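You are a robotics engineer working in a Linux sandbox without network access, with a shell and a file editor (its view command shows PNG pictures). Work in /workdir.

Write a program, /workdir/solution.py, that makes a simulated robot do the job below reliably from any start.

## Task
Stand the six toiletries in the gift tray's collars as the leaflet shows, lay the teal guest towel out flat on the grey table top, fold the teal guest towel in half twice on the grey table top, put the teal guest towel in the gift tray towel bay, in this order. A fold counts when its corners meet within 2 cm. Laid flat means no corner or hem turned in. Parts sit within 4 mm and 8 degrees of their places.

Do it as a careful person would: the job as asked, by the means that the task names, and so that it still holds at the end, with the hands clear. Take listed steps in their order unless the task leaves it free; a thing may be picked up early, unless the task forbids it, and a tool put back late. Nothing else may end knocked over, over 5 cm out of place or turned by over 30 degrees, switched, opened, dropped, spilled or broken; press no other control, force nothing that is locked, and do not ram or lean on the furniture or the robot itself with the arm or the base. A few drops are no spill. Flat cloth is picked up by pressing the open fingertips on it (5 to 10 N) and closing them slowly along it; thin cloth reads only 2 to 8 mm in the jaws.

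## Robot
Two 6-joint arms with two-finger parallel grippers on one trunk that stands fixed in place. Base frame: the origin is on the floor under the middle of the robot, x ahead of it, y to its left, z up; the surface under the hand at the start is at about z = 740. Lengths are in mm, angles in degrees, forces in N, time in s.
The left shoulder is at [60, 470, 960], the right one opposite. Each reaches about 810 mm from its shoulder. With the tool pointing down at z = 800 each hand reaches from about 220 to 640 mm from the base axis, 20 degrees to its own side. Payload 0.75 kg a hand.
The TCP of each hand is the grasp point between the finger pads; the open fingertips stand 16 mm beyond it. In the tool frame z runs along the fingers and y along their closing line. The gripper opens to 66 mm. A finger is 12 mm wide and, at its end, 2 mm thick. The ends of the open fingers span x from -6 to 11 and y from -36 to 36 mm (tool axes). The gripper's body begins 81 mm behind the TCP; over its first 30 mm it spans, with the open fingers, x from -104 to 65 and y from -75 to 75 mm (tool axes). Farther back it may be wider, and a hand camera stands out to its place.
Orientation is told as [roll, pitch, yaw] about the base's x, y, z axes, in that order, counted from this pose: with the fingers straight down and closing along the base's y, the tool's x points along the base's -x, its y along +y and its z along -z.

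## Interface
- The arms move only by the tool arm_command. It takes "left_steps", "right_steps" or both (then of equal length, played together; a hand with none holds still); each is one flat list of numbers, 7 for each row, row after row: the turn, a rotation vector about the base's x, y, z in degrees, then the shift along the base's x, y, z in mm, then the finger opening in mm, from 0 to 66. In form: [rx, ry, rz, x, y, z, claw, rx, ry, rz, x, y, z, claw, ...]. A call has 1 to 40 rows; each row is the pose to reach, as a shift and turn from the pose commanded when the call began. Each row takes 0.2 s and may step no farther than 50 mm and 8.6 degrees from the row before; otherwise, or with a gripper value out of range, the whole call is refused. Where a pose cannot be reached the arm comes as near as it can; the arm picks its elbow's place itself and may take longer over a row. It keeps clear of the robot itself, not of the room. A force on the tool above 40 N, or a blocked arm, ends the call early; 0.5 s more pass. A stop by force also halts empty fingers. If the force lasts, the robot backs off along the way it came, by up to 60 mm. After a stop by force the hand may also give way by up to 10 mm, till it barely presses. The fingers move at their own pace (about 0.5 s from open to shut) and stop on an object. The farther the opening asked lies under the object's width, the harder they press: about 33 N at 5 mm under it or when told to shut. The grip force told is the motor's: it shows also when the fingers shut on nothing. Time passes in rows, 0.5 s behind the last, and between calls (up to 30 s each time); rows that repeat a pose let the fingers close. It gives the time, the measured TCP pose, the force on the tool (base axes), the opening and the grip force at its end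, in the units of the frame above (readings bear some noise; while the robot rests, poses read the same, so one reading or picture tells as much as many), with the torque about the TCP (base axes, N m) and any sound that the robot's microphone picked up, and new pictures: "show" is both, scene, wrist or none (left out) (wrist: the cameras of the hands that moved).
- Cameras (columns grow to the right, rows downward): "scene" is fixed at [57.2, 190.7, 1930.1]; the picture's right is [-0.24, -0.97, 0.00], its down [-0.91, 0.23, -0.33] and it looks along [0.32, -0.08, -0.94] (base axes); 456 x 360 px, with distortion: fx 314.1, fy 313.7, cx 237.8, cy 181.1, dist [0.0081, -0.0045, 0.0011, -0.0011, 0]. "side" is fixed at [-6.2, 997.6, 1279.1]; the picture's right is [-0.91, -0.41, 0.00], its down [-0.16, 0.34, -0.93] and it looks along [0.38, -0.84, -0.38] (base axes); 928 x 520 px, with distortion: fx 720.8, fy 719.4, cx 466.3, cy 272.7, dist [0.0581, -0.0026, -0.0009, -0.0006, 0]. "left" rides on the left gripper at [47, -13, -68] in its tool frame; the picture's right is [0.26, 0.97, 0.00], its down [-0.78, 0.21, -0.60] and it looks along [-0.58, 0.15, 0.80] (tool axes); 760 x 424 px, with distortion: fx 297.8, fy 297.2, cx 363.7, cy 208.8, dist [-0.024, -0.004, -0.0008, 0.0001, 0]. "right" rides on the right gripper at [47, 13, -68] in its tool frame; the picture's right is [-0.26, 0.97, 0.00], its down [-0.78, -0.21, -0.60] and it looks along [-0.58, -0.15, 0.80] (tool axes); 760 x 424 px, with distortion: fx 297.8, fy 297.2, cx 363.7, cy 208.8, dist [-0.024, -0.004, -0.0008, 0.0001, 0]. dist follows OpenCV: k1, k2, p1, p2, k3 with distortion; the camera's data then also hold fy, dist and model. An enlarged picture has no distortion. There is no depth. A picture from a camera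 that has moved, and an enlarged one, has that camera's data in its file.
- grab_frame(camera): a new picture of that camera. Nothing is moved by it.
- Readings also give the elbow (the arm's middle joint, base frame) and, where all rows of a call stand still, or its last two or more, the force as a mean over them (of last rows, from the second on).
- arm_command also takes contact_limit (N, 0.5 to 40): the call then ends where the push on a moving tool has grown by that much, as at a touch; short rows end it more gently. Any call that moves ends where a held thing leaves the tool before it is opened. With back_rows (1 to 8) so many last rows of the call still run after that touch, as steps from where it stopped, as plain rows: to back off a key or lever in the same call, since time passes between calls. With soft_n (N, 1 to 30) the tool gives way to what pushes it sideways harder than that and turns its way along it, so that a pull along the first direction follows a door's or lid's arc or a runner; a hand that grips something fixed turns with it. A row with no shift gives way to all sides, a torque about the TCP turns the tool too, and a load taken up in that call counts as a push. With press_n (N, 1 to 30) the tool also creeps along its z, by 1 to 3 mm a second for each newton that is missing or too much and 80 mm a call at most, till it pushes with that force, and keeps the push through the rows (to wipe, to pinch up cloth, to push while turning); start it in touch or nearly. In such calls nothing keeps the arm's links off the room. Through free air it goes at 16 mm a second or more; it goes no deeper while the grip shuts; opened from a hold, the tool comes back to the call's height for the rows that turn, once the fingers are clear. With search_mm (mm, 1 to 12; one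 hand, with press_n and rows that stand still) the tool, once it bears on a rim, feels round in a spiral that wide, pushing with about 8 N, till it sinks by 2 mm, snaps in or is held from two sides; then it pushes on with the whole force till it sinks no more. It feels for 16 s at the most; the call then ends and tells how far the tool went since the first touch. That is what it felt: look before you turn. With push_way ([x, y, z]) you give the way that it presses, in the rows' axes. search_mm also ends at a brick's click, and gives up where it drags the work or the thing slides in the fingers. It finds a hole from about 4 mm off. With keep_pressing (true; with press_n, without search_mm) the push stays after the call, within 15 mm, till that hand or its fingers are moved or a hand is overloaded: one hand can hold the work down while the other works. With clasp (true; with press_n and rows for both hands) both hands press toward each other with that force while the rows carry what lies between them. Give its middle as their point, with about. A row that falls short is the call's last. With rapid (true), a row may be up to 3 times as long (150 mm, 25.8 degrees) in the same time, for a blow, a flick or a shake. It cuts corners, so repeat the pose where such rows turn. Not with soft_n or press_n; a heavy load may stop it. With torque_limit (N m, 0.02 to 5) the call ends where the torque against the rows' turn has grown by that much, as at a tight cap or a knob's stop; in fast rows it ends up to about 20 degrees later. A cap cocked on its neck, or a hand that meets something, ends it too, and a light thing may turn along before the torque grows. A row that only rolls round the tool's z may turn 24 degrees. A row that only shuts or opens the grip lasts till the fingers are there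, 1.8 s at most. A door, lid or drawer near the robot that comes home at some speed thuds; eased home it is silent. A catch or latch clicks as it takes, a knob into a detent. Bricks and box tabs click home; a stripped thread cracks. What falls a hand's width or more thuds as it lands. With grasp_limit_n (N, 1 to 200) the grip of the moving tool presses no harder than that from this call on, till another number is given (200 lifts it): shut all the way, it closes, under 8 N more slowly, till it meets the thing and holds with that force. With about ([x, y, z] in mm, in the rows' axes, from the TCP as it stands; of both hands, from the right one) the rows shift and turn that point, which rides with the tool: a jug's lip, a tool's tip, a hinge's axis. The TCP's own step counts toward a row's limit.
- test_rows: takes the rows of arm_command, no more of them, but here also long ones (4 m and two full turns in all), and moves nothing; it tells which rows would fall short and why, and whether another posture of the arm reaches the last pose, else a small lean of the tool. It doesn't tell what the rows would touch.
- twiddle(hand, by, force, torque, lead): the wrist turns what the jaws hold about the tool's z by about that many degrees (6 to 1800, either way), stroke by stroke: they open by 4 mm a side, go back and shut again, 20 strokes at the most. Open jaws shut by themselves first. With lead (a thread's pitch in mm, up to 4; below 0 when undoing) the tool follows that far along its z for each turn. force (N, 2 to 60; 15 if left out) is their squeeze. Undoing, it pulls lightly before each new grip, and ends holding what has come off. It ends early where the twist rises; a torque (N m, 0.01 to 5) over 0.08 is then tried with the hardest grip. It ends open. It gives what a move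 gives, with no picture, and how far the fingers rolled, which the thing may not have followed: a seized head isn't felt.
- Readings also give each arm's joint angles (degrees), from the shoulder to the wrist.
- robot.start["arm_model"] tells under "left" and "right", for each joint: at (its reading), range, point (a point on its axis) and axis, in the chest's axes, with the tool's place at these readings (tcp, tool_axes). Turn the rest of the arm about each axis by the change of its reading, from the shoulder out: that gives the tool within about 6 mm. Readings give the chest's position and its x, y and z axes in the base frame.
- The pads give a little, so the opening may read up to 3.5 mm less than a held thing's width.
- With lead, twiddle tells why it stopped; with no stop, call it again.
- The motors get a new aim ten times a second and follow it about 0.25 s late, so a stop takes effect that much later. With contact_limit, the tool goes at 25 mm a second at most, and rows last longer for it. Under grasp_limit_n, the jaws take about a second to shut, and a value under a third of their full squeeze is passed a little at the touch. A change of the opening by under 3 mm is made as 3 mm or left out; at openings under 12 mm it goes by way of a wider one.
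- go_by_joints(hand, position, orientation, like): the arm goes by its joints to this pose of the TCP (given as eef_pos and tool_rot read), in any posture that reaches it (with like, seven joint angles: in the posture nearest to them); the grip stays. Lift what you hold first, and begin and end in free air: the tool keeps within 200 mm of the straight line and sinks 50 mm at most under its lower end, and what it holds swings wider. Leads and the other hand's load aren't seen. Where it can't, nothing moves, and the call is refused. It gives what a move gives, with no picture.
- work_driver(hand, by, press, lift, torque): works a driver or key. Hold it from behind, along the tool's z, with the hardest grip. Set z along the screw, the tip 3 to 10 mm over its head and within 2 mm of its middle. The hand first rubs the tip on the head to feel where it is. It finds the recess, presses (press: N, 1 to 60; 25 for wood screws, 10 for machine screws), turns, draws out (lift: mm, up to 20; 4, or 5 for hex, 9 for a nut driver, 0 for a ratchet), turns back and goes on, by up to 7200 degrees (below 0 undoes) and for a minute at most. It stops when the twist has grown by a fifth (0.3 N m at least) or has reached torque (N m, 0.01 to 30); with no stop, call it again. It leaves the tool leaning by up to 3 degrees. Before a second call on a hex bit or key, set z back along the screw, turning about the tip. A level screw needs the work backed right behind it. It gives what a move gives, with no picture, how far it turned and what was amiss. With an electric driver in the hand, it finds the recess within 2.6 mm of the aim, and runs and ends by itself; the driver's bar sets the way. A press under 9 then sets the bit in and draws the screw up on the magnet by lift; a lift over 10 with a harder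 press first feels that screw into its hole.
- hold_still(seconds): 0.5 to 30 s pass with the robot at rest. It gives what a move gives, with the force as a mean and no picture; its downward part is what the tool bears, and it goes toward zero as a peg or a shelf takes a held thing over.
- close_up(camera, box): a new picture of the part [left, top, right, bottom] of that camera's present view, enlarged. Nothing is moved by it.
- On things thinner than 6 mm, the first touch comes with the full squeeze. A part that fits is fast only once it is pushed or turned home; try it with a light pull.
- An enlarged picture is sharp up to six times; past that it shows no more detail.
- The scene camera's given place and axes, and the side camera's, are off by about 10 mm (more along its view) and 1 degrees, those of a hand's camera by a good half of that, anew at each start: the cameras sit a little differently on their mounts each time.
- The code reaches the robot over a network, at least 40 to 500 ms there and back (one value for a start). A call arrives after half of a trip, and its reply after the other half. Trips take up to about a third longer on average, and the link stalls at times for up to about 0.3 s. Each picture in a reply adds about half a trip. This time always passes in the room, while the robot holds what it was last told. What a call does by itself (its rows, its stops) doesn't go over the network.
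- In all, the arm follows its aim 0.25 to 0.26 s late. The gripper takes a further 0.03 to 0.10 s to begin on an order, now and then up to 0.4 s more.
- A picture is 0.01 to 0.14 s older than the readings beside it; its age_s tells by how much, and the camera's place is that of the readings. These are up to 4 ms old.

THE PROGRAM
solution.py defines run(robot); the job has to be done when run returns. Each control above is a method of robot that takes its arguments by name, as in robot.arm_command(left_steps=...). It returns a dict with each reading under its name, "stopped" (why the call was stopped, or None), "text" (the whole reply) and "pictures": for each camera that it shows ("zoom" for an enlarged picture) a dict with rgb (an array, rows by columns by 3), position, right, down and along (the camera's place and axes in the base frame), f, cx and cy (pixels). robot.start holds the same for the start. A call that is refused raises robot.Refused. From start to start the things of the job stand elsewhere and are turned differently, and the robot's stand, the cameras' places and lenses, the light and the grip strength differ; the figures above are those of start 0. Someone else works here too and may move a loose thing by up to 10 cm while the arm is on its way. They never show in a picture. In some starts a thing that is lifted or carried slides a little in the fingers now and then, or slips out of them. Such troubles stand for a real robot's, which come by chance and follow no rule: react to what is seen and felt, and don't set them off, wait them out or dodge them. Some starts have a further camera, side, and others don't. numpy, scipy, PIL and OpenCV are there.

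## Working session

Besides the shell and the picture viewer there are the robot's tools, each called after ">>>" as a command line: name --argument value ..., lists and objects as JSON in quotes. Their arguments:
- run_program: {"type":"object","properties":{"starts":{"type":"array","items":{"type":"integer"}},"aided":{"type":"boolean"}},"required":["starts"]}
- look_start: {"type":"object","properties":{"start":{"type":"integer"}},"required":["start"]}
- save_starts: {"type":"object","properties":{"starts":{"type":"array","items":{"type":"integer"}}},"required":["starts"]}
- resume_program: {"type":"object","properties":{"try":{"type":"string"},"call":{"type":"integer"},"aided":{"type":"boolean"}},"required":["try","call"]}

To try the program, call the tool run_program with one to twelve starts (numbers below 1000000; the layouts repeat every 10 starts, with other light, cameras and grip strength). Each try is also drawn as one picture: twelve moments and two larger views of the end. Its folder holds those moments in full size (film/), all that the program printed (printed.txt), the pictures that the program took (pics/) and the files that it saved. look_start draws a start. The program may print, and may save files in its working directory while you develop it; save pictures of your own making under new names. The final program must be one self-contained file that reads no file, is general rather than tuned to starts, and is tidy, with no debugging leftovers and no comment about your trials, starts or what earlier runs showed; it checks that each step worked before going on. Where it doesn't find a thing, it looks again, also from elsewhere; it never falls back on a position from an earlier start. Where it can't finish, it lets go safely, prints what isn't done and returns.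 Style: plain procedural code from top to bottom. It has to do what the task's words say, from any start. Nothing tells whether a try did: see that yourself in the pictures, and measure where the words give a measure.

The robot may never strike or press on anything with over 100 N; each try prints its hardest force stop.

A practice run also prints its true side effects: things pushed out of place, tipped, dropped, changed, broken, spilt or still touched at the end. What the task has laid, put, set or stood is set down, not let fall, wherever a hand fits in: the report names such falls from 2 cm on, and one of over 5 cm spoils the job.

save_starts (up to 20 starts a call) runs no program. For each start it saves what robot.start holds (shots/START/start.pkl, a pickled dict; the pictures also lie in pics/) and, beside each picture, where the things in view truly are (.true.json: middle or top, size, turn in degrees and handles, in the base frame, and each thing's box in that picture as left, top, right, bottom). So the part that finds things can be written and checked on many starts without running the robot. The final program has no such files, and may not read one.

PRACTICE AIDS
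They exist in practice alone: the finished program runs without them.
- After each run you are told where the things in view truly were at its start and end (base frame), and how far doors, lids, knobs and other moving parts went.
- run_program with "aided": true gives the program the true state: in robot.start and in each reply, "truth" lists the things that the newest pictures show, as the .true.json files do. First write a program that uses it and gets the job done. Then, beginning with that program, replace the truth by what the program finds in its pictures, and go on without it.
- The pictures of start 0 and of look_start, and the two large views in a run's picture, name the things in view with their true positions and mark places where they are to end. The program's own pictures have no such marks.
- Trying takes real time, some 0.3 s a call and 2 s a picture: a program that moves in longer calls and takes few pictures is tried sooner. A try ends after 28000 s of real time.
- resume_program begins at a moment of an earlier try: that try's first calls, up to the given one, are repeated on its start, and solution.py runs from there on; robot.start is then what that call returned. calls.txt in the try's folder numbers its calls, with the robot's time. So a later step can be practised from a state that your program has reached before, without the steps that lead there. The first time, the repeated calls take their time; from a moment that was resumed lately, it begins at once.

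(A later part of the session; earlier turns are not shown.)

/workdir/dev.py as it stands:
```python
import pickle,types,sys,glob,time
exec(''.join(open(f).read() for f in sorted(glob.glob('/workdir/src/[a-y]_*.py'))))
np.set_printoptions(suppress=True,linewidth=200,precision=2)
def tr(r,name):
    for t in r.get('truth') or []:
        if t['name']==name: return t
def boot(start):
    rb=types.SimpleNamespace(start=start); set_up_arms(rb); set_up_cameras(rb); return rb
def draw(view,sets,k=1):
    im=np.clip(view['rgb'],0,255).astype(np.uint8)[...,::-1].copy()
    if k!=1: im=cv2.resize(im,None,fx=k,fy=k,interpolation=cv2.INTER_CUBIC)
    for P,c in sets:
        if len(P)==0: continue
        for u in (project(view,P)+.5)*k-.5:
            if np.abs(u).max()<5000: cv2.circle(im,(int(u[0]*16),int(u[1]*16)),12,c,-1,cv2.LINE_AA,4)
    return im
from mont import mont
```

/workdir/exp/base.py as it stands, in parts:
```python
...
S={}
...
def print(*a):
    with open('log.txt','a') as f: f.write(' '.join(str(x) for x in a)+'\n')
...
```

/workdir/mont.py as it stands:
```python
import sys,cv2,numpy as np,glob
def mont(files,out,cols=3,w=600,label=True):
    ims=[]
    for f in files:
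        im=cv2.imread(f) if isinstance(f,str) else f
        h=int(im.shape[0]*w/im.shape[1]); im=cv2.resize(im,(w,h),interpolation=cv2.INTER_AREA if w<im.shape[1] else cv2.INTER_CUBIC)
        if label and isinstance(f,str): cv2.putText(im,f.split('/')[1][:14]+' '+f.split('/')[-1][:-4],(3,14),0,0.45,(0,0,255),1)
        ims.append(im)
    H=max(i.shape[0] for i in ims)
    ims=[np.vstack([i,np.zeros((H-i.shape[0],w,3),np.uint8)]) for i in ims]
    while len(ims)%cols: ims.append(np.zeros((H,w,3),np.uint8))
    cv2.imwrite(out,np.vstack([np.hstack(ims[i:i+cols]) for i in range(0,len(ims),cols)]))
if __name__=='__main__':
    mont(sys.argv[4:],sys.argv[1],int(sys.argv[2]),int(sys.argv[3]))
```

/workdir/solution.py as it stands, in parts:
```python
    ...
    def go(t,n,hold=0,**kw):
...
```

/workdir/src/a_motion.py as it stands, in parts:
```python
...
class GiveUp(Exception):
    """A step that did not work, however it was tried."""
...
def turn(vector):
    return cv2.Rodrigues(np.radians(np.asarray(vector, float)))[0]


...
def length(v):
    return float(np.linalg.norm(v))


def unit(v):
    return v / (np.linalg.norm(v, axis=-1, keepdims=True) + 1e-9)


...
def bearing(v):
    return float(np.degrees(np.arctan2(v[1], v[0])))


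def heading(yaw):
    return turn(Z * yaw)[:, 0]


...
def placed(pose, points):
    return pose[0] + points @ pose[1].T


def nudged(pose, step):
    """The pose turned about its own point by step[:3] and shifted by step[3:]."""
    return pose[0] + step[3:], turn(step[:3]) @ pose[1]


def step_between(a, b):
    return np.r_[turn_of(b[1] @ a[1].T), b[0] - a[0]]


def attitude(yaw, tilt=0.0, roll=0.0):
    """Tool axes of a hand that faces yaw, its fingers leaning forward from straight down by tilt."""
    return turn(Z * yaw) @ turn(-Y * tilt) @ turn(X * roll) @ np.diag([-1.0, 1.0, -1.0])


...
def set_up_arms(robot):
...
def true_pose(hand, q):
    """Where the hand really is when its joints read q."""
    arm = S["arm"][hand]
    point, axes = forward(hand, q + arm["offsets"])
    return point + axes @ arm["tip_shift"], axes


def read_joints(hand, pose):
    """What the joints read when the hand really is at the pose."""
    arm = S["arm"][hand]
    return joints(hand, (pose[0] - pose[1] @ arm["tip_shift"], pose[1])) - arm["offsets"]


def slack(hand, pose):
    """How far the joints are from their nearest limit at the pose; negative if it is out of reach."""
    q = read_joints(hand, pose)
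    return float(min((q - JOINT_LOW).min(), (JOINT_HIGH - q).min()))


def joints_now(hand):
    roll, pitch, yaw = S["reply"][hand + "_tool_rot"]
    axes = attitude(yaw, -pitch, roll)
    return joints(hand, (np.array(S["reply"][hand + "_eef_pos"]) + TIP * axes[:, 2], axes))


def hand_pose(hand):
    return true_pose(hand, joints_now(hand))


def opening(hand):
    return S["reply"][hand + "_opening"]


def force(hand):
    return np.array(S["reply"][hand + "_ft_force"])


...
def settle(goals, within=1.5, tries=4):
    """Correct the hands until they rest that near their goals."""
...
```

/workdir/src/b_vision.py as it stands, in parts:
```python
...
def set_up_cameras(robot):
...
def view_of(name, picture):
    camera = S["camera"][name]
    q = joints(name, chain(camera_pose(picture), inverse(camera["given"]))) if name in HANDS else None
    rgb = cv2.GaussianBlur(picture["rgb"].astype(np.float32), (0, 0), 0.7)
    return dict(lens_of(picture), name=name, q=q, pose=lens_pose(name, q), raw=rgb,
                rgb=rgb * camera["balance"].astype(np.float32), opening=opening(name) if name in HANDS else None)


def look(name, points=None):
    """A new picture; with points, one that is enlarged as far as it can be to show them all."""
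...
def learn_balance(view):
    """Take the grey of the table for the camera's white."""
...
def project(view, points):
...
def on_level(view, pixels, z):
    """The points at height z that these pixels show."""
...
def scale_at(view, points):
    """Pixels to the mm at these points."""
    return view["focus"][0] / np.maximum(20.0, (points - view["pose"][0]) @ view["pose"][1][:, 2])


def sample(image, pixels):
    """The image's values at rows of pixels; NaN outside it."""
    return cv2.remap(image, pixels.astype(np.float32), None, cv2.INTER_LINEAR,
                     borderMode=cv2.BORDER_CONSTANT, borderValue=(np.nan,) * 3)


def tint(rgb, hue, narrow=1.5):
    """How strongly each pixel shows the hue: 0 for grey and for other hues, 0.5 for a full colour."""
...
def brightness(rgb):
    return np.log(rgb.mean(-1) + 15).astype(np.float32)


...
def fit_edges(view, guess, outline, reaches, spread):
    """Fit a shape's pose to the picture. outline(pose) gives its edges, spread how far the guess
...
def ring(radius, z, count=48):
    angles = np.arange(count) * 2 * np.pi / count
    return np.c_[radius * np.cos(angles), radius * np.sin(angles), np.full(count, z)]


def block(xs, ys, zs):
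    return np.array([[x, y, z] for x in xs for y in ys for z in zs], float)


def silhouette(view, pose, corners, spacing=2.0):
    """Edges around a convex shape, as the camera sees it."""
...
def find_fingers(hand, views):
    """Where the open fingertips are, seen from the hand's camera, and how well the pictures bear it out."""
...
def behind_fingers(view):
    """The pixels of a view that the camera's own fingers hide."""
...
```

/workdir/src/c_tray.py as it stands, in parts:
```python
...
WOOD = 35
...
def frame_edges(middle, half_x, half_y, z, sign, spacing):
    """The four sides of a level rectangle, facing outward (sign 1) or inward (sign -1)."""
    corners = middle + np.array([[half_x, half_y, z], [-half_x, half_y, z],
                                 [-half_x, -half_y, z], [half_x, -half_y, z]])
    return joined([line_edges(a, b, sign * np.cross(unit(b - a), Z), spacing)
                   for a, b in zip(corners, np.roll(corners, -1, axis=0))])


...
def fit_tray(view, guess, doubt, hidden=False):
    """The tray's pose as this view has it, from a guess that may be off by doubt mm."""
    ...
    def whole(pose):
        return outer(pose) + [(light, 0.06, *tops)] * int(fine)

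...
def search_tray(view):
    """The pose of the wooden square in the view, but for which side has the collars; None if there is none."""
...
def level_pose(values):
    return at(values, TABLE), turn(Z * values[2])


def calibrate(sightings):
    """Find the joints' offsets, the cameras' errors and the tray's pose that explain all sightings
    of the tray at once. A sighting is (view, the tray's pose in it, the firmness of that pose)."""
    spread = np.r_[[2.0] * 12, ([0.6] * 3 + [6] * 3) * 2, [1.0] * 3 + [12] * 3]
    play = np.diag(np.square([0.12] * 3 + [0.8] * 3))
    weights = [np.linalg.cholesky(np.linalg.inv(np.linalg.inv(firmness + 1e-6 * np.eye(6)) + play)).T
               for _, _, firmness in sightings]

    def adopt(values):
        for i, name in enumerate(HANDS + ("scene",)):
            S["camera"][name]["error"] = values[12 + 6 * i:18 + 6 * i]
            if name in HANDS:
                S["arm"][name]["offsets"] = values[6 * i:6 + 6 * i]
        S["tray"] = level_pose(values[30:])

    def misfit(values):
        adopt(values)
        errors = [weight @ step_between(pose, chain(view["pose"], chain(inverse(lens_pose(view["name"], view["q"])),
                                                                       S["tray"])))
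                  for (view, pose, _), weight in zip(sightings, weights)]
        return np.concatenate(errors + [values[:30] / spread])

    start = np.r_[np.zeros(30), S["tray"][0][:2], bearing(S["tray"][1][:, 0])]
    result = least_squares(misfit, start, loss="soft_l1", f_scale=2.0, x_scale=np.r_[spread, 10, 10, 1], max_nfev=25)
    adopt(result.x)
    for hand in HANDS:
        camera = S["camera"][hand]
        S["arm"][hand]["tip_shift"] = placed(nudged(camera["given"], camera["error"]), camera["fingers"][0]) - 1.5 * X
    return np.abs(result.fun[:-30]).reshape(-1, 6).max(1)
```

View /workdir/v/a.png

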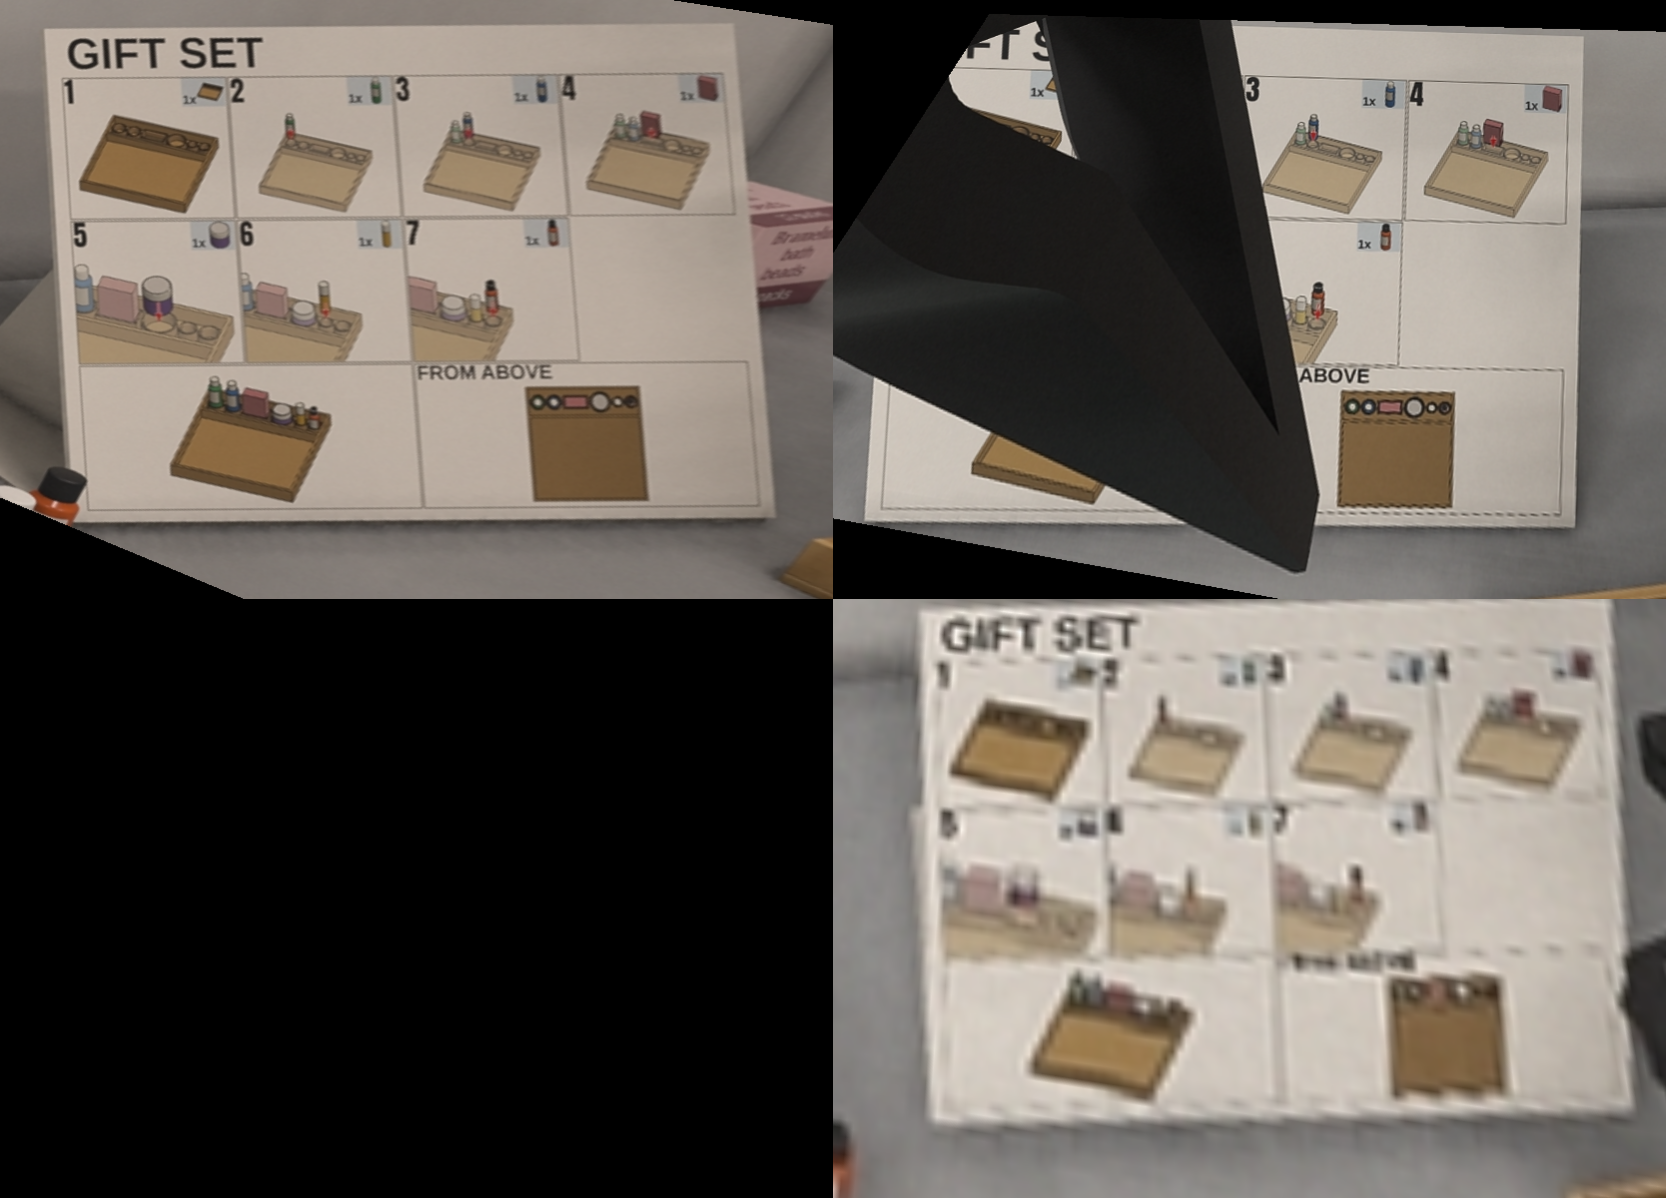

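```bash
cd /workdir && sed -i 's/spread = np.r_\[\[2.0\] \* 12,/spread = np.r_[([0.8] * 3 + [2.5] * 3) * 2,/' src/c_tray.py && cat > src/d_things.py <<'EOF'


# ---------------------------------------------------------------- the leaflet

DRAWINGS = np.array([[-151, 214], [-50, 208], [50, 208], [151, 210], [-155, 109], [-68, 108], [27, 108],
                     [-101, 40], [102, 42]])  # the middles of the trays drawn on the page


def on_page(spots):
    """Points of the leaflet, from how far right of its middle and how far up its page they lie."""
    spots = np.asarray(spots, float)
    return np.stack([0.451 * spots[..., 1], -spots[..., 0], 0.892 * spots[..., 1]], axis=-1)


def leaflet_points():
    page = on_page(block(np.linspace(-210, 210, 22), np.linspace(0, 297, 16), (0,)))
    prop = page[np.abs(page[:, 1]) > 200] * [-0.44, 1, 1] + 193 * X
    return placed(S["leaflet"], np.r_[page, prop]) if S["leaflet"] else np.empty((0, 3))


def search_leaflet(views):
    """The pose of the leaflet's foot, found by the pattern of its drawings; None if no view shows it."""
    spots = block(np.arange(-195, 196, 15), np.arange(10, 280, 15), (0,))[:, :2]
    drawn = (np.linalg.norm((spots[:, None] - DRAWINGS) / [36, 26], axis=2) < 1).any(1)
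    points, pattern = on_page(spots), np.where(drawn, 1 / drawn.sum(), -1.5 / (~drawn).sum())
    inks = [np.where(behind_fingers(view), 0, np.clip(tint(view["rgb"], WOOD + 5, 1.0) * 25 - 0.5, 0, 1))
            .astype(np.float32) for view in views]
    best, top = np.array([680.0, 0, 0]), 0.0
    for steps, counts, every in (((20, 20, 8), (12, 22, 5), 3), ((5, 5, 2), (5, 5, 4), 1)):
        trials = best + block(*(step * np.arange(-count, count + 1) for step, count in zip(steps, counts)))
        scores = np.zeros(len(trials))
        for yaw in np.unique(trials[:, 2]):
            these = trials[:, 2] == yaw
            world = (trials[these] * [1, 1, 0] + TABLE * Z)[:, None] + points[::every] @ turn(Z * yaw).T
            for view, ink in zip(views, inks):
                scores[these] += every * np.nan_to_num(sample(ink, project(view, world))) @ pattern[::every]
        best, top = trials[scores.argmax()], scores.max()
    return level_pose(best) if top > 0.2 else None


# ---------------------------------------------------------------- the toiletries

def lathed(*profile):
    return np.concatenate([ring(radius, z, 36) for radius, z in profile])


BOTTLE = dict(size=(28, 28, 86), body=lathed((13, 0), (14, 1.5), (14, 63), (10, 68)),
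              cap=lathed((10, 68), (10, 85), (9, 86)), pale=1, grip=46)
ITEMS = {  # in its own frame each stands on the origin; pale tells a white cap from a black one
    "shower gel": dict(BOTTLE, hue=135),
    "bath foam": dict(BOTTLE, hue=212),
    "soap": dict(size=(52, 24, 70), body=block((-26, 26), (-12, 12), (0, 70)), cap=None, hue=352, grip=42),
    "body butter": dict(size=(42, 42, 41), body=lathed((19.5, 0), (20.5, 1.5), (20.5, 28)),
                        cap=lathed((21, 28), (21, 40), (20, 41)), pale=1, hue=268, grip=27),
    "lip balm": dict(size=(18, 18, 66), body=lathed((8, 0), (9, 1.5), (9, 42)),
                     cap=lathed((9, 42), (9, 65), (8, 66)), pale=1, hue=46, grip=44),
    "bath oil": dict(size=(22, 22, 64), body=lathed((10, 0), (11, 1.5), (11, 46), (8, 50)),
                     cap=lathed((8, 50), (8, 63), (7, 64)), pale=-1, hue=18, grip=32)}


def item_points(name):
    item = ITEMS[name]
    return item["body"] if item["cap"] is None else np.r_[item["body"], item["cap"]]


def inside(view, points, corners, margin):
    """Which points the picture shows more than margin mm inside the outline of the corners."""
    hull = cv2.convexHull(project(view, corners).astype(np.float32))
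    depths = [cv2.pointPolygonTest(hull, (float(u), float(v)), True) for u, v in project(view, points)]
    return np.array(depths) > margin * scale_at(view, points)


def item_edges(view, name, colour, light, pose):
    item = ITEMS[name]
    body = silhouette(view, pose, item["body"], 1.5)
    if item["cap"] is None:
        return [(np.minimum(colour, 0.09), 0.02, *body)]
    cap = silhouette(view, pose, item["cap"], 1.5)
    bare = ~inside(view, placed(pose, body[0]), placed(pose, item["cap"]), -0.7)
    framed = inside(view, placed(pose, cap[0]), placed(pose, item["body"]), 1.0)
    free = ~inside(view, placed(pose, cap[0]), placed(pose, item["body"]), -1.0)
    return [(colour, 0.025, *(part[bare] for part in body)), (-colour, 0.04, *(part[framed] for part in cap)),
            (item["pale"] * light, 0.08, *(part[free] for part in cap))]


def fit_item(view, name, guess, doubt, spread):
    """The item's pose as this view has it, and the share of its outline that bears that out."""
    blind = np.where(behind_fingers(view), np.nan, 0).astype(np.float32)
    colour, light = tint(view["rgb"], ITEMS[name]["hue"]) + blind, brightness(view["rgb"]) + blind
    reaches = [r for r in (12, 8, 5, 3, 2, 1.5, 1) if r <= doubt]
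    return fit_edges(view, guess, lambda pose: item_edges(view, name, colour, light, pose), reaches, spread)[:2]
EOF
cat > t13.py <<'EOF'
exec(open('dev.py').read())
import json
for i in range(20):
    s=pickle.load(open(f'shots/{i}/start.pkl','rb')); boot(s)
    vs=[]
    for h in ('scene',)+HANDS:
        v=view_of(h,s['pictures'][h]); learn_balance(v); vs.append(v)
        if h in HANDS: S['camera'][h]['fingers']=find_fingers(h,[v])[0]
    t0=time.time(); o=[]
    for u in (vs[:1],vs[1:],vs):
        p=search_leaflet(u); o.append(p and np.r_[placed(p,96.5*X)[:2],bearing(p[1][:,0])-90].round())
    print(i,o,round(time.time()-t0,1))
EOF
python3 t13.py
cat > t14.py <<'EOF'
exec(open('dev.py').read())
NAMES={'small bath foam bottle':'bath foam','rose soap carton':'soap','small shower gel bottle':'shower gel','bath oil vial':'bath oil','lip balm stick':'lip balm','body butter jar':'body butter'}
ims=[]; D={}
for st in (0,4,7):
    L=pickle.load(open(f'runs/004_start{st}/log.pkl','rb')); s=L[0][1]; boot(s)
    for h in HANDS:
        v=view_of(h,s['pictures'][h]); learn_balance(v); S['camera'][h]['fingers']=find_fingers(h,[v])[0]
    for (tag,r),n in zip([l for l in L if l[0]=='itemz'],NAMES):
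        name=NAMES[n]; v=view_of('left',r['pictures']['zoom']); t=tr(r,n) or tr(s,n)
        m=tint(v['rgb'],ITEMS[name]['hue'],2.5)>.04; ys,xs=np.nonzero(m); c=on_level(v,[xs.mean(),ys.mean()],740+ITEMS[name]['body'][:,2].max()/2)
        hue=np.degrees(np.arctan2(.866*(v['rgb'][m][:,1]-v['rgb'][m][:,2]),v['rgb'][m][:,0]-v['rgb'][m][:,1:].mean(1)))
        p,share=fit_item(v,name,level_pose([c[0],c[1],t['yaw']]),12,[3,3,5 if name=='soap' else .1,10,10,10])
        print(st,name,(p[0]-t['centre'])[:2],p[0][2].round(1),p[1][:,2],round(share,2),'hue',np.median(hue).round()%360,np.percentile(tint(v['rgb'],ITEMS[name]['hue'])[m],[25,50,90]))
        D.setdefault(name,[]).append((v,p,S['camera']['left'].copy()))
        z=np.zeros((2,2),np.float32)
        if st!=4: ims.append(draw(v,[(placed(p,e[2]),c) for e,c in zip(item_edges(v,name,z,z,p),[(0,0,255),(0,255,0),(255,0,0)])])[:,180:600])
mont(ims,'v/a.png',4,420)
EOF
python3 t14.py
```

```text
0 [array([ 691., -167.,  -94.]), None, array([ 691., -152.,  -94.])] 1.3
1 [array([741., -18., -98.]), None, array([ 745.,  -17., -100.])] 1.0
2 [array([ 731., -212.,  -94.]), array([ 746., -208.,  -86.]), array([ 731., -212.,  -94.])] 1.3
3 [array([ 786., -138.,  -86.]), array([ 771., -133.,  -86.]), array([ 786., -138.,  -86.])] 0.9
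4 [array([ 632., -185.,  -90.]), array([ 671., -223.,  -86.]), array([ 676., -222.,  -82.])] 0.9
5 [array([ 651., -103.,  -86.]), array([626., -97., -88.]), array([ 651., -103.,  -86.])] 1.0
6 [array([791., -32., -88.]), None, array([786., -32., -88.])] 0.9
7 [None, array([775., -20., -62.]), array([758., -13., -74.])] 1.1
8 [array([715., -83., -80.]), None, array([ 791., -110.,  -84.])] 1.1
9 [array([ 821., -153.,  -86.]), array([ 796., -163.,  -98.]), array([ 816., -157.,  -88.])] 1.0
10 [array([ 661., -125.,  -96.]), array([ 691., -128.,  -98.]), array([ 661., -125.,  -96.])] 1.0
11 [array([721., -13., -98.]), array([ 724.,   -6., -112.]), array([ 718.,  -12., -106.])] 1.0
12 [array([ 736., -223.,  -92.]), array([ 752., -210.,  -90.]), array([ 736., -213.,  -92.])] 1.0
13 [array([ 796., -118.,  -86.]), array([ 771., -127.,  -88.]), array([ 796., -118.,  -86.])] 1.0
14 [array([ 606., -210.,  -90.]), array([ 661., -225.,  -84.]), array([ 671., -228.,  -92.])] 1.0
15 [array([ 681., -127.,  -82.]), array([626., -98., -86.]), None] 1.0
16 [array([811., -22., -88.]), array([843.,  -3., -74.]), array([811., -13., -86.])] 1.0
17 [array([754., -22., -76.]), array([769., -37., -76.]), array([758., -23., -74.])] 1.0
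18 [array([710., -93., -80.]), array([735., -83., -80.]), array([715., -93., -80.])] 1.0
19 [array([ 836., -153.,  -86.]), array([ 821., -138.,  -86.]), array([ 836., -143.,  -86.])] 0.9
0 bath foam [-6.15  1.1 ] 747.6 [0.04 0.06 1.  ] 0.71 hue 216.0 [0.09 0.13 0.19]
0 soap [-3.09  4.42] 745.3 [0.01 0.06 1.  ] 1.0 hue 0.0 [0.06 0.07 0.15]
0 shower gel [-1.76  4.91] 742.9 [0.05 0.03 1.  ] 0.52 hue 130.0 [0.08 0.11 0.13]
0 bath oil [-7.14  5.95] 751.2 [-0.    0.07  1.  ] 0.8 hue 16.0 [0.11 0.21 0.33]
0 lip balm [-4.6   4.19] 747.8 [0.02 0.06 1.  ] 0.9 hue 43.0 [0.14 0.21 0.28]
0 body butter [-6.5   2.83] 749.6 [0.01 0.07 1.  ] 0.75 hue 270.0 [0.06 0.07 0.09]
4 bath foam [8.16 9.61] 726.3 [ 0.07 -0.15  0.99] 0.64 hue 215.0 [0.11 0.16 0.19]
4 soap [0.14 8.53] 734.0 [ 0.02 -0.09  1.  ] 1.0 hue 358.0 [0.06 0.06 0.14]
4 shower gel [11.22 11.64] 731.1 [-0.02 -0.11  0.99] 0.48 hue 131.0 [0.08 0.1  0.14]
4 bath oil [0.08 7.94] 739.5 [-0.   -0.01  1.  ] 0.56 hue 17.0 [0.15 0.26 0.34]
4 lip balm [ 6.04 13.51] 735.9 [-0.02 -0.08  1.  ] 0.89 hue 43.0 [0.13 0.2  0.28]
4 body butter [-0.42 10.52] 737.3 [ 0.   -0.09  1.  ] 0.76 hue 266.0 [0.06 0.08 0.1 ]
7 bath foam [-7.57  3.09] 740.0 [ 0.04 -0.03  1.  ] 0.73 hue 216.0 [0.09 0.13 0.19]
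7 soap [-5.77 -1.18] 737.3 [0.01 0.   1.  ] 1.0 hue 358.0 [0.06 0.06 0.12]
7 shower gel [-2.5  -3.38] 731.4 [ 0.1  -0.01  0.99] 0.52 hue 133.0 [0.1  0.12 0.14]
7 bath oil [-8.74  0.93] 742.4 [-0.    0.01  1.  ] 0.75 hue 16.0 [0.1  0.18 0.32]
7 lip balm [-7.35  2.46] 740.2 [0.01 0.   1.  ] 0.85 hue 43.0 [0.12 0.19 0.28]
7 body butter [-8.45 -0.81] 740.6 [-0.01 -0.    1.  ] 0.63 hue 266.0 [0.06 0.07 0.09]
```

View /workdir/v/a.png

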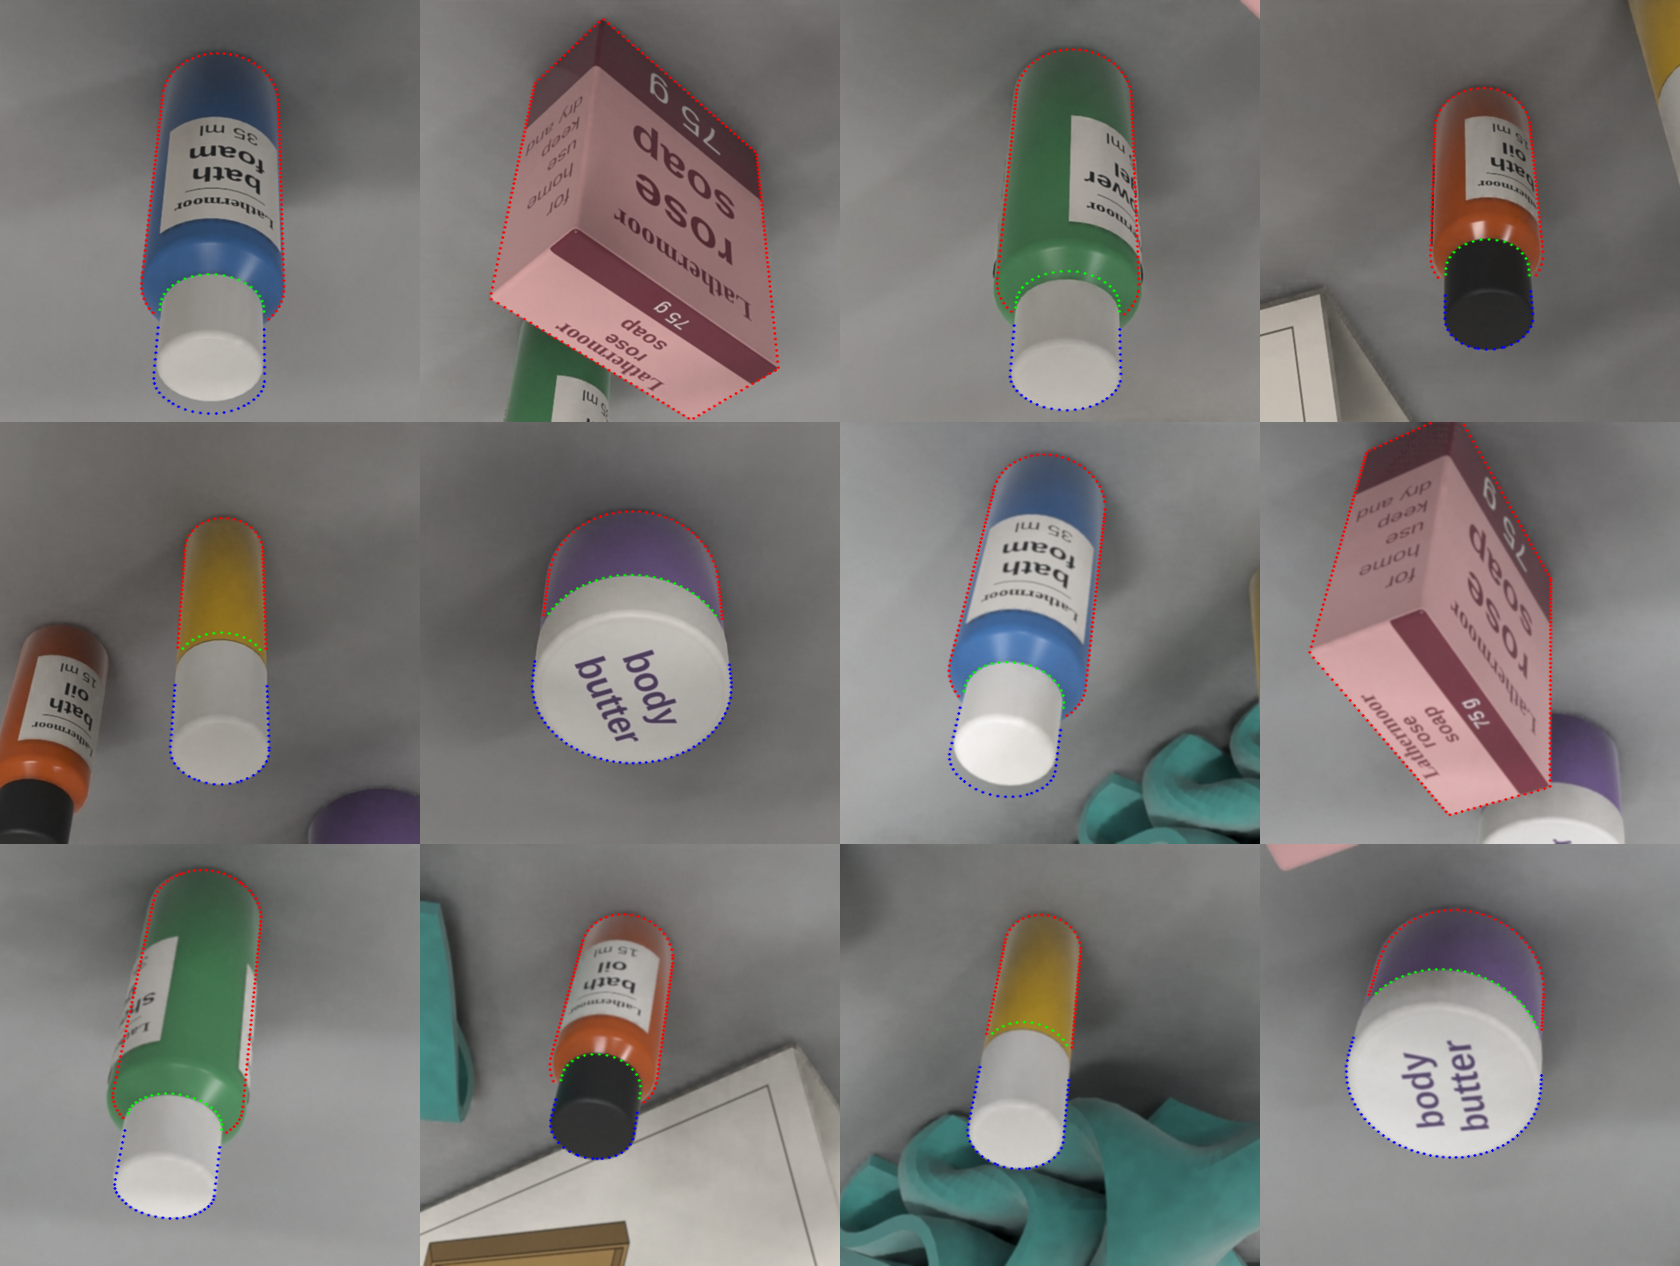

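```bash
cd /workdir && cat > src/e_room.py <<'EOF'


# ---------------------------------------------------------------- keeping clear

PALM = np.array([[(-104, -75, -127), (65, 75, -97)], [(-145, -75, -240), (65, 75, -127)],
                 [(30, -35, -100), (65, 35, -68)]], float)
FINGER = np.array([[(-9, 0, -20), (10, 6, 0)], [(-14, 0, -50), (18, 14, -20)], [(-23, 0, -97), (30, 28, -50)]], float)
PALM_CORNERS = np.concatenate([block(*box.T) for box in PALM])


def hand_boxes(hand, width):
    """Boxes in the hand's frame that enclose the hand and what it holds."""
    finger = FINGER + Y * width / 2
    boxes = [PALM, finger, np.sort(finger * [1, -1, 1], axis=1)]
    if hand in S["held"]:
        name, grip = S["held"][hand]
        points = placed(grip, item_points(name))
        boxes.append([(points.min(0), points.max(0))])
    return np.concatenate(boxes)


def obstacles(but=None):
    """Points on all that stands on the table."""
    points = [leaflet_points(), placed(S["tray"], frame_edges(0, TRAY_HALF, TRAY_HALF, TRAY_RIM, 1, 12)[0]), S["heap"]]
    for name, pose in S["item"].items():
        if name != but and name not in [held for held, _ in S["held"].values()]:
            corners = item_points(name)[::1 if name == "soap" else 4]
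            points += [placed(pose, corners * [1, share, height]) for height in (1, 0.75, 0.5)
                       for share in ((1,) if name != "soap" else (1, 0))]
            if name == "soap":
                points.append(placed(pose, block((-13, 0, 13), (-12, 12), (35, 52, 70))))
    return np.concatenate(points)


def clearance(pose, boxes, points):
    """The least distance from the boxes at the pose to the points, and from the palm to the table."""
    local = (points - pose[0]) @ pose[1]
    local = local[np.abs(local).max(1) < 330]
    gaps = np.maximum(np.maximum(boxes[:, :1] - local, local - boxes[:, 1:]), 0)
    return min(np.sqrt(np.square(gaps).sum(-1).min(initial=1e4)), placed(pose, PALM_CORNERS)[:, 2].min() - TABLE)


def raised(pose, z):
    return at(pose[0], max(z, pose[0][2])), pose[1]


def facing(hand, point):
    """The yaw of the hand when its arm points straight at the point."""
    return bearing(point - S["arm"][hand]["shoulder"])


def route_margin(hand, start, route, boxes, points):
    """The least clearance along the straight lines through the poses; negative if the arm cannot follow."""
    least, q = 100.0, read_joints(hand, start)
    for pose in route:
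        step = step_between(start, pose)
        count = int(max(length(step[3:]) / 15, length(step[:3]) / 6)) + 1
        for i in range(1, count + 1):
            here = nudged(start, step * i / count)
            q, before = read_joints(hand, here), q
            if slack(hand, here) < -1 or np.abs(q - before).max() > 40:
                return -1.0
            least = min(least, clearance(here, boxes, points))
        start = pose
    return least


def route_to(hand, goal, but=None):
    """The simplest way to the goal that keeps well clear of everything, or else the clearest."""
    start, boxes, points = hand_pose(hand), hand_boxes(hand, S["arm"][hand]["claw"]), obstacles(but)
    wanted = min(30.0, *(0.9 * clearance(pose, boxes, points) for pose in (start, goal)))
    swung = true_pose(hand, (joints_now(hand) + read_joints(hand, goal)) / 2)
    shoulder = S["arm"][hand]["shoulder"]
    near = shoulder + 360 * heading(facing(hand, swung[0])), attitude(facing(hand, swung[0]))
    routes = [[goal], [swung, goal]]
    for z in (890, 940, 1060):
        ends = raised(start, z), raised(goal, z)
        routes += [[ends[0], *middle, ends[1], goal] for middle in ([], [raised(swung, z)], [(at(near[0], z), near[1])])]
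    margins = []
    for route in routes:
        margins.append(route_margin(hand, start, route, boxes, points))
        if margins[-1] >= wanted:
            break
    if max(margins) <= 0:
        raise GiveUp("the %s hand has no clear way" % hand)
    return routes[int(np.argmax(margins))]


def travel(hand, goal, but=None, **options):
    return go(hand, *route_to(hand, goal, but), **options)


def park(hand):
    """Take the hand out of the other's way and out of the pictures."""
    goal = at(S["arm"][hand]["shoulder"] + [235, 20 * SIDE[hand], 0], 1040), attitude(0)
    if length(hand_pose(hand)[0] - goal[0]) > 40:
        travel(hand, goal, pace=42)


def pose_to_see(hand, target, axes, distance):
    """The pose with these axes in which the hand's camera has the target just above the fingertips."""
    eye, lens_axes = S["camera"][hand]["given"]
    return target - axes @ (eye + distance * unit(lens_axes[:, 2] - 0.2 * lens_axes[:, 1])), axes
EOF
cat > src/f_survey.py <<'EOF'


# ---------------------------------------------------------------- taking stock

def tray_points(margin=0.0):
    half = TRAY_HALF + margin
    return placed(S["tray"], block((-half, half), (-half, half), (0, TRAY_RIM)))


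def find_tray():
    """Find the tray roughly, with the scene camera or else with the right hand's."""
    for name in ("scene", "right"):
        view = look(name)
        guess = search_tray(view)
        if guess is not None:
            S["tray"] = guess
            return
    for y in (-400, -100):
        go("right", (np.array([300.0, y, 1100]), attitude(facing("right", np.array([300.0, y, 0])))))
        guess = search_tray(look("right"))
        if guess is not None:
            S["tray"] = guess
            return
    raise GiveUp("the gift tray is nowhere to be seen")


def sight_tray(view, doubt):
    """A sighting of the tray, or None if the view does not show it well."""
    pose, share, firmness = fit_tray(view, S["tray"], doubt)
    return (view, pose, firmness) if share > 0.45 else None


def viewpoints(hand, count):
    """Poses of the hand that see the tray and differ in their joints as much as they can. The right hand
    stays over the tray or nearer, the left one above all that could stand in its way."""
    middle, poses = S["tray"][0], []
    for yaw, tilt, roll in block(np.arange(-100, 81, 20), np.arange(-25, 46, 14), (-20, 0, 20)):
        for distance in (300, 380) if hand == "right" else (520, 620):
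            pose = pose_to_see(hand, middle, attitude(yaw, tilt, roll), distance)
            ahead = placed(pose, PALM_CORNERS)[:, 0].max() - middle[0]
            safe = ahead < 170 and pose[0][1] > -560 if hand == "right" else pose[0][2] > 1050 and pose[0][1] > -50
            if safe and pose[0][0] > 190 and slack(hand, pose) > 12:
                poses.append(pose)
    if len(poses) < count:
        raise GiveUp("the %s hand cannot look at the tray" % hand)
    q = np.array([read_joints(hand, pose) for pose in poses]) * [1, 1, 1, 1, 1, 0.6]
    chosen = [int(np.linalg.norm(q - q.mean(0), axis=1).argmin())]
    while len(chosen) < count:
        chosen.append(int(np.linalg.norm(q[:, None] - q[chosen], axis=2).min(1).argmax()))
    return [poses[i] for i in chosen[:1] + sorted(chosen[1:], key=lambda i: q[i, 5])]


def learn_the_rig():
    """Look at the tray from many poses and work out where the hands and the cameras really are."""
    sightings, views = [], {hand: [] for hand in HANDS}
    for hand in ("right", "left"):
        for pose in viewpoints(hand, 8):
            travel(hand, pose, pace=42)
            view = look(hand)
            if not views[hand]:
                learn_balance(view)
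            views[hand].append(view)
            if hand == "left" and len(views[hand]) in (1, 5):
                sightings.append(sight_tray(look("scene", tray_points(90)), 45))
        S["camera"][hand]["fingers"] = find_fingers(hand, views[hand])[0]
        sightings += [sight_tray(view, 45) for view in views[hand]]
        park(hand)
    S["debug"] = calibrate([sighting for sighting in sightings if sighting]), [s is not None for s in sightings]
EOF
cat > mk.py <<'EOF'
import sys,glob
src=''.join(open(f).read() for f in sorted(glob.glob('/workdir/src/[a-z]_*.py')))
if len(sys.argv)>1: src+=open('/workdir/exp/dev_tail.py').read()+''.join(open(f).read() for f in sys.argv[1:] if f!='-')
compile(src,'solution.py','exec'); open('/workdir/solution.py','w').write(src); print(len(src.splitlines()),'lines')
EOF
cat > exp/dev_tail.py <<'EOF'


# ======== development only
import pickle, time, traceback, sys
np.set_printoptions(suppress=True, linewidth=200, precision=1)
TRUE = {}
NAMES={'bath foam':'small bath foam bottle','soap':'rose soap carton','shower gel':'small shower gel bottle','bath oil':'bath oil vial','lip balm':'lip balm stick','body butter':'body butter jar','towel':'teal guest towel','tray':'gift tray','leaflet':'gift set leaflet'}
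def log(*a):
    with open('log.txt','a') as f: f.write(' '.join(str(x) for x in a)+'\n')
def true(name): return TRUE.get(NAMES.get(name,name))
class Proxy:
    def __init__(s,robot):
        s.r=robot; s.start=robot.start; s.Refused=robot.Refused; s.n=0; s.t0=time.time(); s.note(robot.start)
    def note(s,r):
        for t in r.get('truth') or []: TRUE[t['name']]=t
    def __getattr__(s,k):
        def call(**a):
            r=getattr(s.r,k)(**a); s.n+=1; s.note(r)
            f=sys._getframe(1); chain_=[]
            while f and len(chain_)<5 and f.f_code.co_name!='run': chain_.append(f.f_code.co_name); f=f.f_back
            who='<'.join(c for c in chain_ if c not in('command','go','<dictcomp>','<listcomp>'))
            if k=='arm_command':
                S['reply']=r
                log(f"#{s.n} t={r['time']:.0f} real={time.time()-s.t0:.0f} {who}",*[f"{h[0]} n={len(a[h+'_steps'])//7} {hand_pose(h)[0]} F={force(h)} o={opening(h)} g={r[h+'_grip_force']}" for h in HANDS if h+'_steps' in a],{x:y for x,y in a.items() if 'steps' not in x} or '',r['stopped'] or '',[l for l in r['text'].splitlines() if 'sound' in l.lower() or 'heard' in l.lower()] or '')
            else: log(f"#{s.n} {k} {a.get('camera','')} {who}")
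            return r
        return call
KEEP=[]
def keep(tag,view,**more):
    KEEP.append(dict({k:v for k,v in view.items() if k not in('rgb','raw')},tag=tag,u8=np.clip(view['raw'],0,255).astype(np.uint8),truth=dict(TRUE),n=S['robot'].n,**more))
def dump():
    pickle.dump((KEEP,{k:v for k,v in S.items() if k not in('robot','reply')}),open('keep.pkl','wb'))
def save_state(name):
    pickle.dump({k:v for k,v in S.items() if k not in('robot','reply')},open(name,'wb'))
EOF
cat > exp/e4.py <<'EOF'
def run(robot):
    robot=Proxy(robot)
    try:
        set_up_arms(robot); set_up_cameras(robot)
        S.update(leaflet=None,item={},heap=np.empty((0,3)))
        learn_balance(view_of('scene',robot.start['pictures']['scene']))
        find_tray(); log('tray',S['tray'][0],true('tray'))
        global sight_tray
        st=sight_tray
        def sight_tray(v,d):
            keep('cal',v,tray=S['tray']); return st(v,d)
        learn_the_rig(); log(S['debug'],S['tray'][0],bearing(S['tray'][1][:,0]))
        for h in HANDS: log(h,S['arm'][h]['offsets'],S['camera'][h]['error'],S['arm'][h]['tip_shift'])
        log(S['camera']['scene']['error'])
        keep('scene',look('scene',block((150,850),(-350,600),(740,))))
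        for h,p,yaw,tilt in(('right',(280,-230,1060),30,10),('left',(230,230,1060),-25,10),('left',(230,420,1040),-10,-10)):
            travel(h,(np.array(p,float),attitude(yaw,tilt))); keep('over',look(h))
            if h=='right': park(h)
        S['leaflet']=search_leaflet([dict(k,rgb=k['u8']*S['camera'][k['name']]['balance'].astype(np.float32)) for k in KEEP[-4:]])
        log('leaflet',S['leaflet'] and (placed(S['leaflet'],96.5*X),bearing(S['leaflet'][1][:,0])-90),true('leaflet'))
        for n in ITEMS: S['item'][n]=level_pose([*true(n)['centre'][:2],true(n)['yaw']])
        for n in ITEMS:
            p=S['item'][n]; yaw=facing('left',p[0])
            for back,up in((60,45),(0,25)):
                goal=(at(p[0]-back*heading(yaw),max(850,740+ITEMS[n]['size'][2]+up)),attitude(yaw))
                if slack('left',goal)<3 or clearance(goal,hand_boxes('left',66),obstacles())<10: continue
                travel('left',goal); settle({'left':goal}); log('  err',step_between(goal,hand_pose('left')))
                v=look('left',placed(p,block((-35,35),(-35,35),(-10,ITEMS[n]['size'][2]+8)))); keep('item',v,item=n)
                pose,share=fit_item(v,n,p,8,[.3,.3,5 if n=='soap' else .1,10,10,1]); log(n,step_between(p,pose),share)
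    except Exception: log(traceback.format_exc()); print('failed')
    dump()
EOF
python3 mk.py exp/e4.py && cat > t15.py <<'EOF'
exec(open('dev.py').read())
for i in range(10):
    s=pickle.load(open(f'shots/{i}/start.pkl','rb')); boot(s); S.update(leaflet=None,item={},heap=np.empty((0,3)))
    v=view_of('scene',s['pictures']['scene']); learn_balance(v); S['tray']=search_tray(v)
    for h in HANDS:
        P=viewpoints(h,8)
        if i in(1,9): print(i,h,*[(p[0].round(),read_joints(h,p).round()) for p in P],sep='\n')
    print([slack(h,(at(S["arm"][h]["shoulder"] + [235, 20 * SIDE[h], 0], 1040), attitude(0))) for h in HANDS])
EOF
python3 t15.py
```

```text
944 linesTraceback (most recent call last):
  File "/workdir/t15.py", line 6, in <module>
    P=viewpoints(h,8)
  File "<string>", line 856, in viewpoints
GiveUp: the left hand cannot look at the tray
```

```bash
cd /workdir && python3 - <<'EOF'
s=open('src/f_survey.py').read()
a=s.index('def viewpoints'); b=s.index('    if len(poses) < count')
s=s[:a]+'''def viewpoints(hand, count):
    """Poses of the hand that see the tray and differ in their joints as much as they can."""
    middle, poses = S["tray"][0], []
    for yaw, tilt, roll in block(np.arange(-120, 81, 20), np.arange(-25, 46, 14), (-30, -15, 0, 15, 30)):
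        for distance in (300, 380) if hand == "right" else (460, 560, 660):
            pose = pose_to_see(hand, middle, attitude(yaw, tilt, roll), distance)
            x, y, z = pose[0]
            behind_tray = placed(pose, PALM_CORNERS)[:, 0].max() > middle[0] + TRAY_HALF and z < 1060
            own_side = y > -560 if hand == "right" else y > -60 and z > 930
            if own_side and not behind_tray and x > 190 and z > 870 and slack(hand, pose) > 10:
                poses.append(pose)
'''+s[b:]
s=s.replace('''            view = look(hand)
            if not views[hand]:
                learn_balance(view)
            views[hand].append(view)
''','''            if len(views[hand]) in (0, 4):
                whole.append(look(hand))
                learn_balance(whole[-1])
            views[hand].append(look(hand, tray_points(60)))
''').replace('''        for pose in viewpoints(hand, 8):
''','''        whole = []
        for pose in viewpoints(hand, 8):
''').replace("find_fingers(hand, views[hand])","find_fingers(hand, whole)")
open('src/f_survey.py','w').write(s)
EOF
python3 t15.py; python3 mk.py exp/e4.py
```

```text
[33.646660389660966, 33.64689972729781]
1
left
(array([343.,   3., 951.]), array([-54.,  31., -14., -18.,  46.,  36.]))
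(array([ 196.,    8., 1164.]), array([-76.,  32., -62.,   5., 104., -14.]))
(array([198., 175., 979.]), array([-75., -17.,  39.,  30.,  32.,  -4.]))
(array([ 229.,   36., 1013.]), array([-79.,  14.,  -2.,  27.,  54.,   5.]))
(array([ 320.,  187., 1035.]), array([-37.,  -3.,  13., -24.,  54.,  69.]))
(array([ 445.,  123., 1133.]), array([-36.,  36., -61., -15.,  97.,  78.]))
(array([236., 209., 941.]), array([-35., -12.,  47., -63.,  36.,  78.]))
(array([415., 246., 941.]), array([-10.,  25.,   5., -51.,  71.,  98.]))
1
right
(array([ 344., -259.,  924.]), array([38., 13., 10., -2., 64., 39.]))
(array([ 362., -246.,  929.]), array([  51.,    4.,   30.,  -47.,   37., -148.]))
(array([ 297., -479.,  893.]), array([ -33.,   -7.,   47.,   43.,   55., -135.]))
(array([ 248., -416.,  909.]), array([ 14., -44.,  62.,   2.,  38., -62.]))
(array([ 403., -264., 1022.]), array([ 40.,  33., -33., -17., 109., -43.]))
(array([ 190., -304.,  890.]), array([ 88., -27.,  65., -56.,  44., 139.]))
(array([ 400., -275.,  942.]), array([ 31.,   4.,  23.,  -3.,  34., 156.]))
(array([365., -48., 890.]), array([ 68.,  66., -59., -37., 104., 157.]))
[33.644592384431505, 33.65264307608814]
[33.625259261140016, 33.63366924748898]
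[33.654754531197185, 33.66243593728828]
[33.609757263236446, 33.6216833565676]
[33.65504788990282, 33.64885844003804]
[33.602557229576874, 33.618774205133874]
[33.6146889388658, 33.612144067168174]
[33.632201261459514, 33.62755297374623]
9
left
(array([ 304.,   -8., 1036.]), array([-60.,  23., -18.,  -9.,  52.,  39.]))
(array([ 212.,  -37., 1030.]), array([-68.,  18.,  -7., -21.,  40.,  -8.]))
(array([ 252.,  -42., 1062.]), array([-64.,  26., -27., -15.,  60.,   4.]))
(array([ 374.,    6., 1030.]), array([-42.,  37., -35., -40.,  72.,  34.]))
(array([ 317.,  -29., 1071.]), array([-64.,  28., -31.,   5.,  60.,  50.]))
(array([363., -59., 938.]), array([-57.,  38., -18., -20.,  30.,  69.]))
(array([399.,  51., 942.]), array([-36.,  36., -12., -53.,  56.,  77.]))
(array([352.,  31., 979.]), array([-51.,  21.,  -0., -27.,  32.,  79.]))
9
right
(array([ 342., -426.,  924.]), array([10.,  1., 24., -2., 62., 31.]))
(array([ 197., -541.,  910.]), array([ -76.,  -47.,   62.,   35.,   67., -143.]))
(array([ 333., -547.,  912.]), array([ -20.,   -6.,   35.,    7.,   47., -104.]))
(array([ 388., -459., 1022.]), array([ 16.,  12.,  -4., -22.,  93., -63.]))
(array([ 214., -443.,  938.]), array([-26., -55.,  59.,  28.,  65.,   3.]))
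(array([ 216., -359.,  906.]), array([ 75., -21.,  54., -39.,  62., 131.]))
(array([ 323., -425., 1004.]), array([ 13., -32.,  41.,  -6.,  43., 143.]))
(array([ 416., -245.,  906.]), array([ 47.,  38., -16., -29.,  86., 150.]))
[33.629231827990196, 33.628921090867124]
945 lines
```

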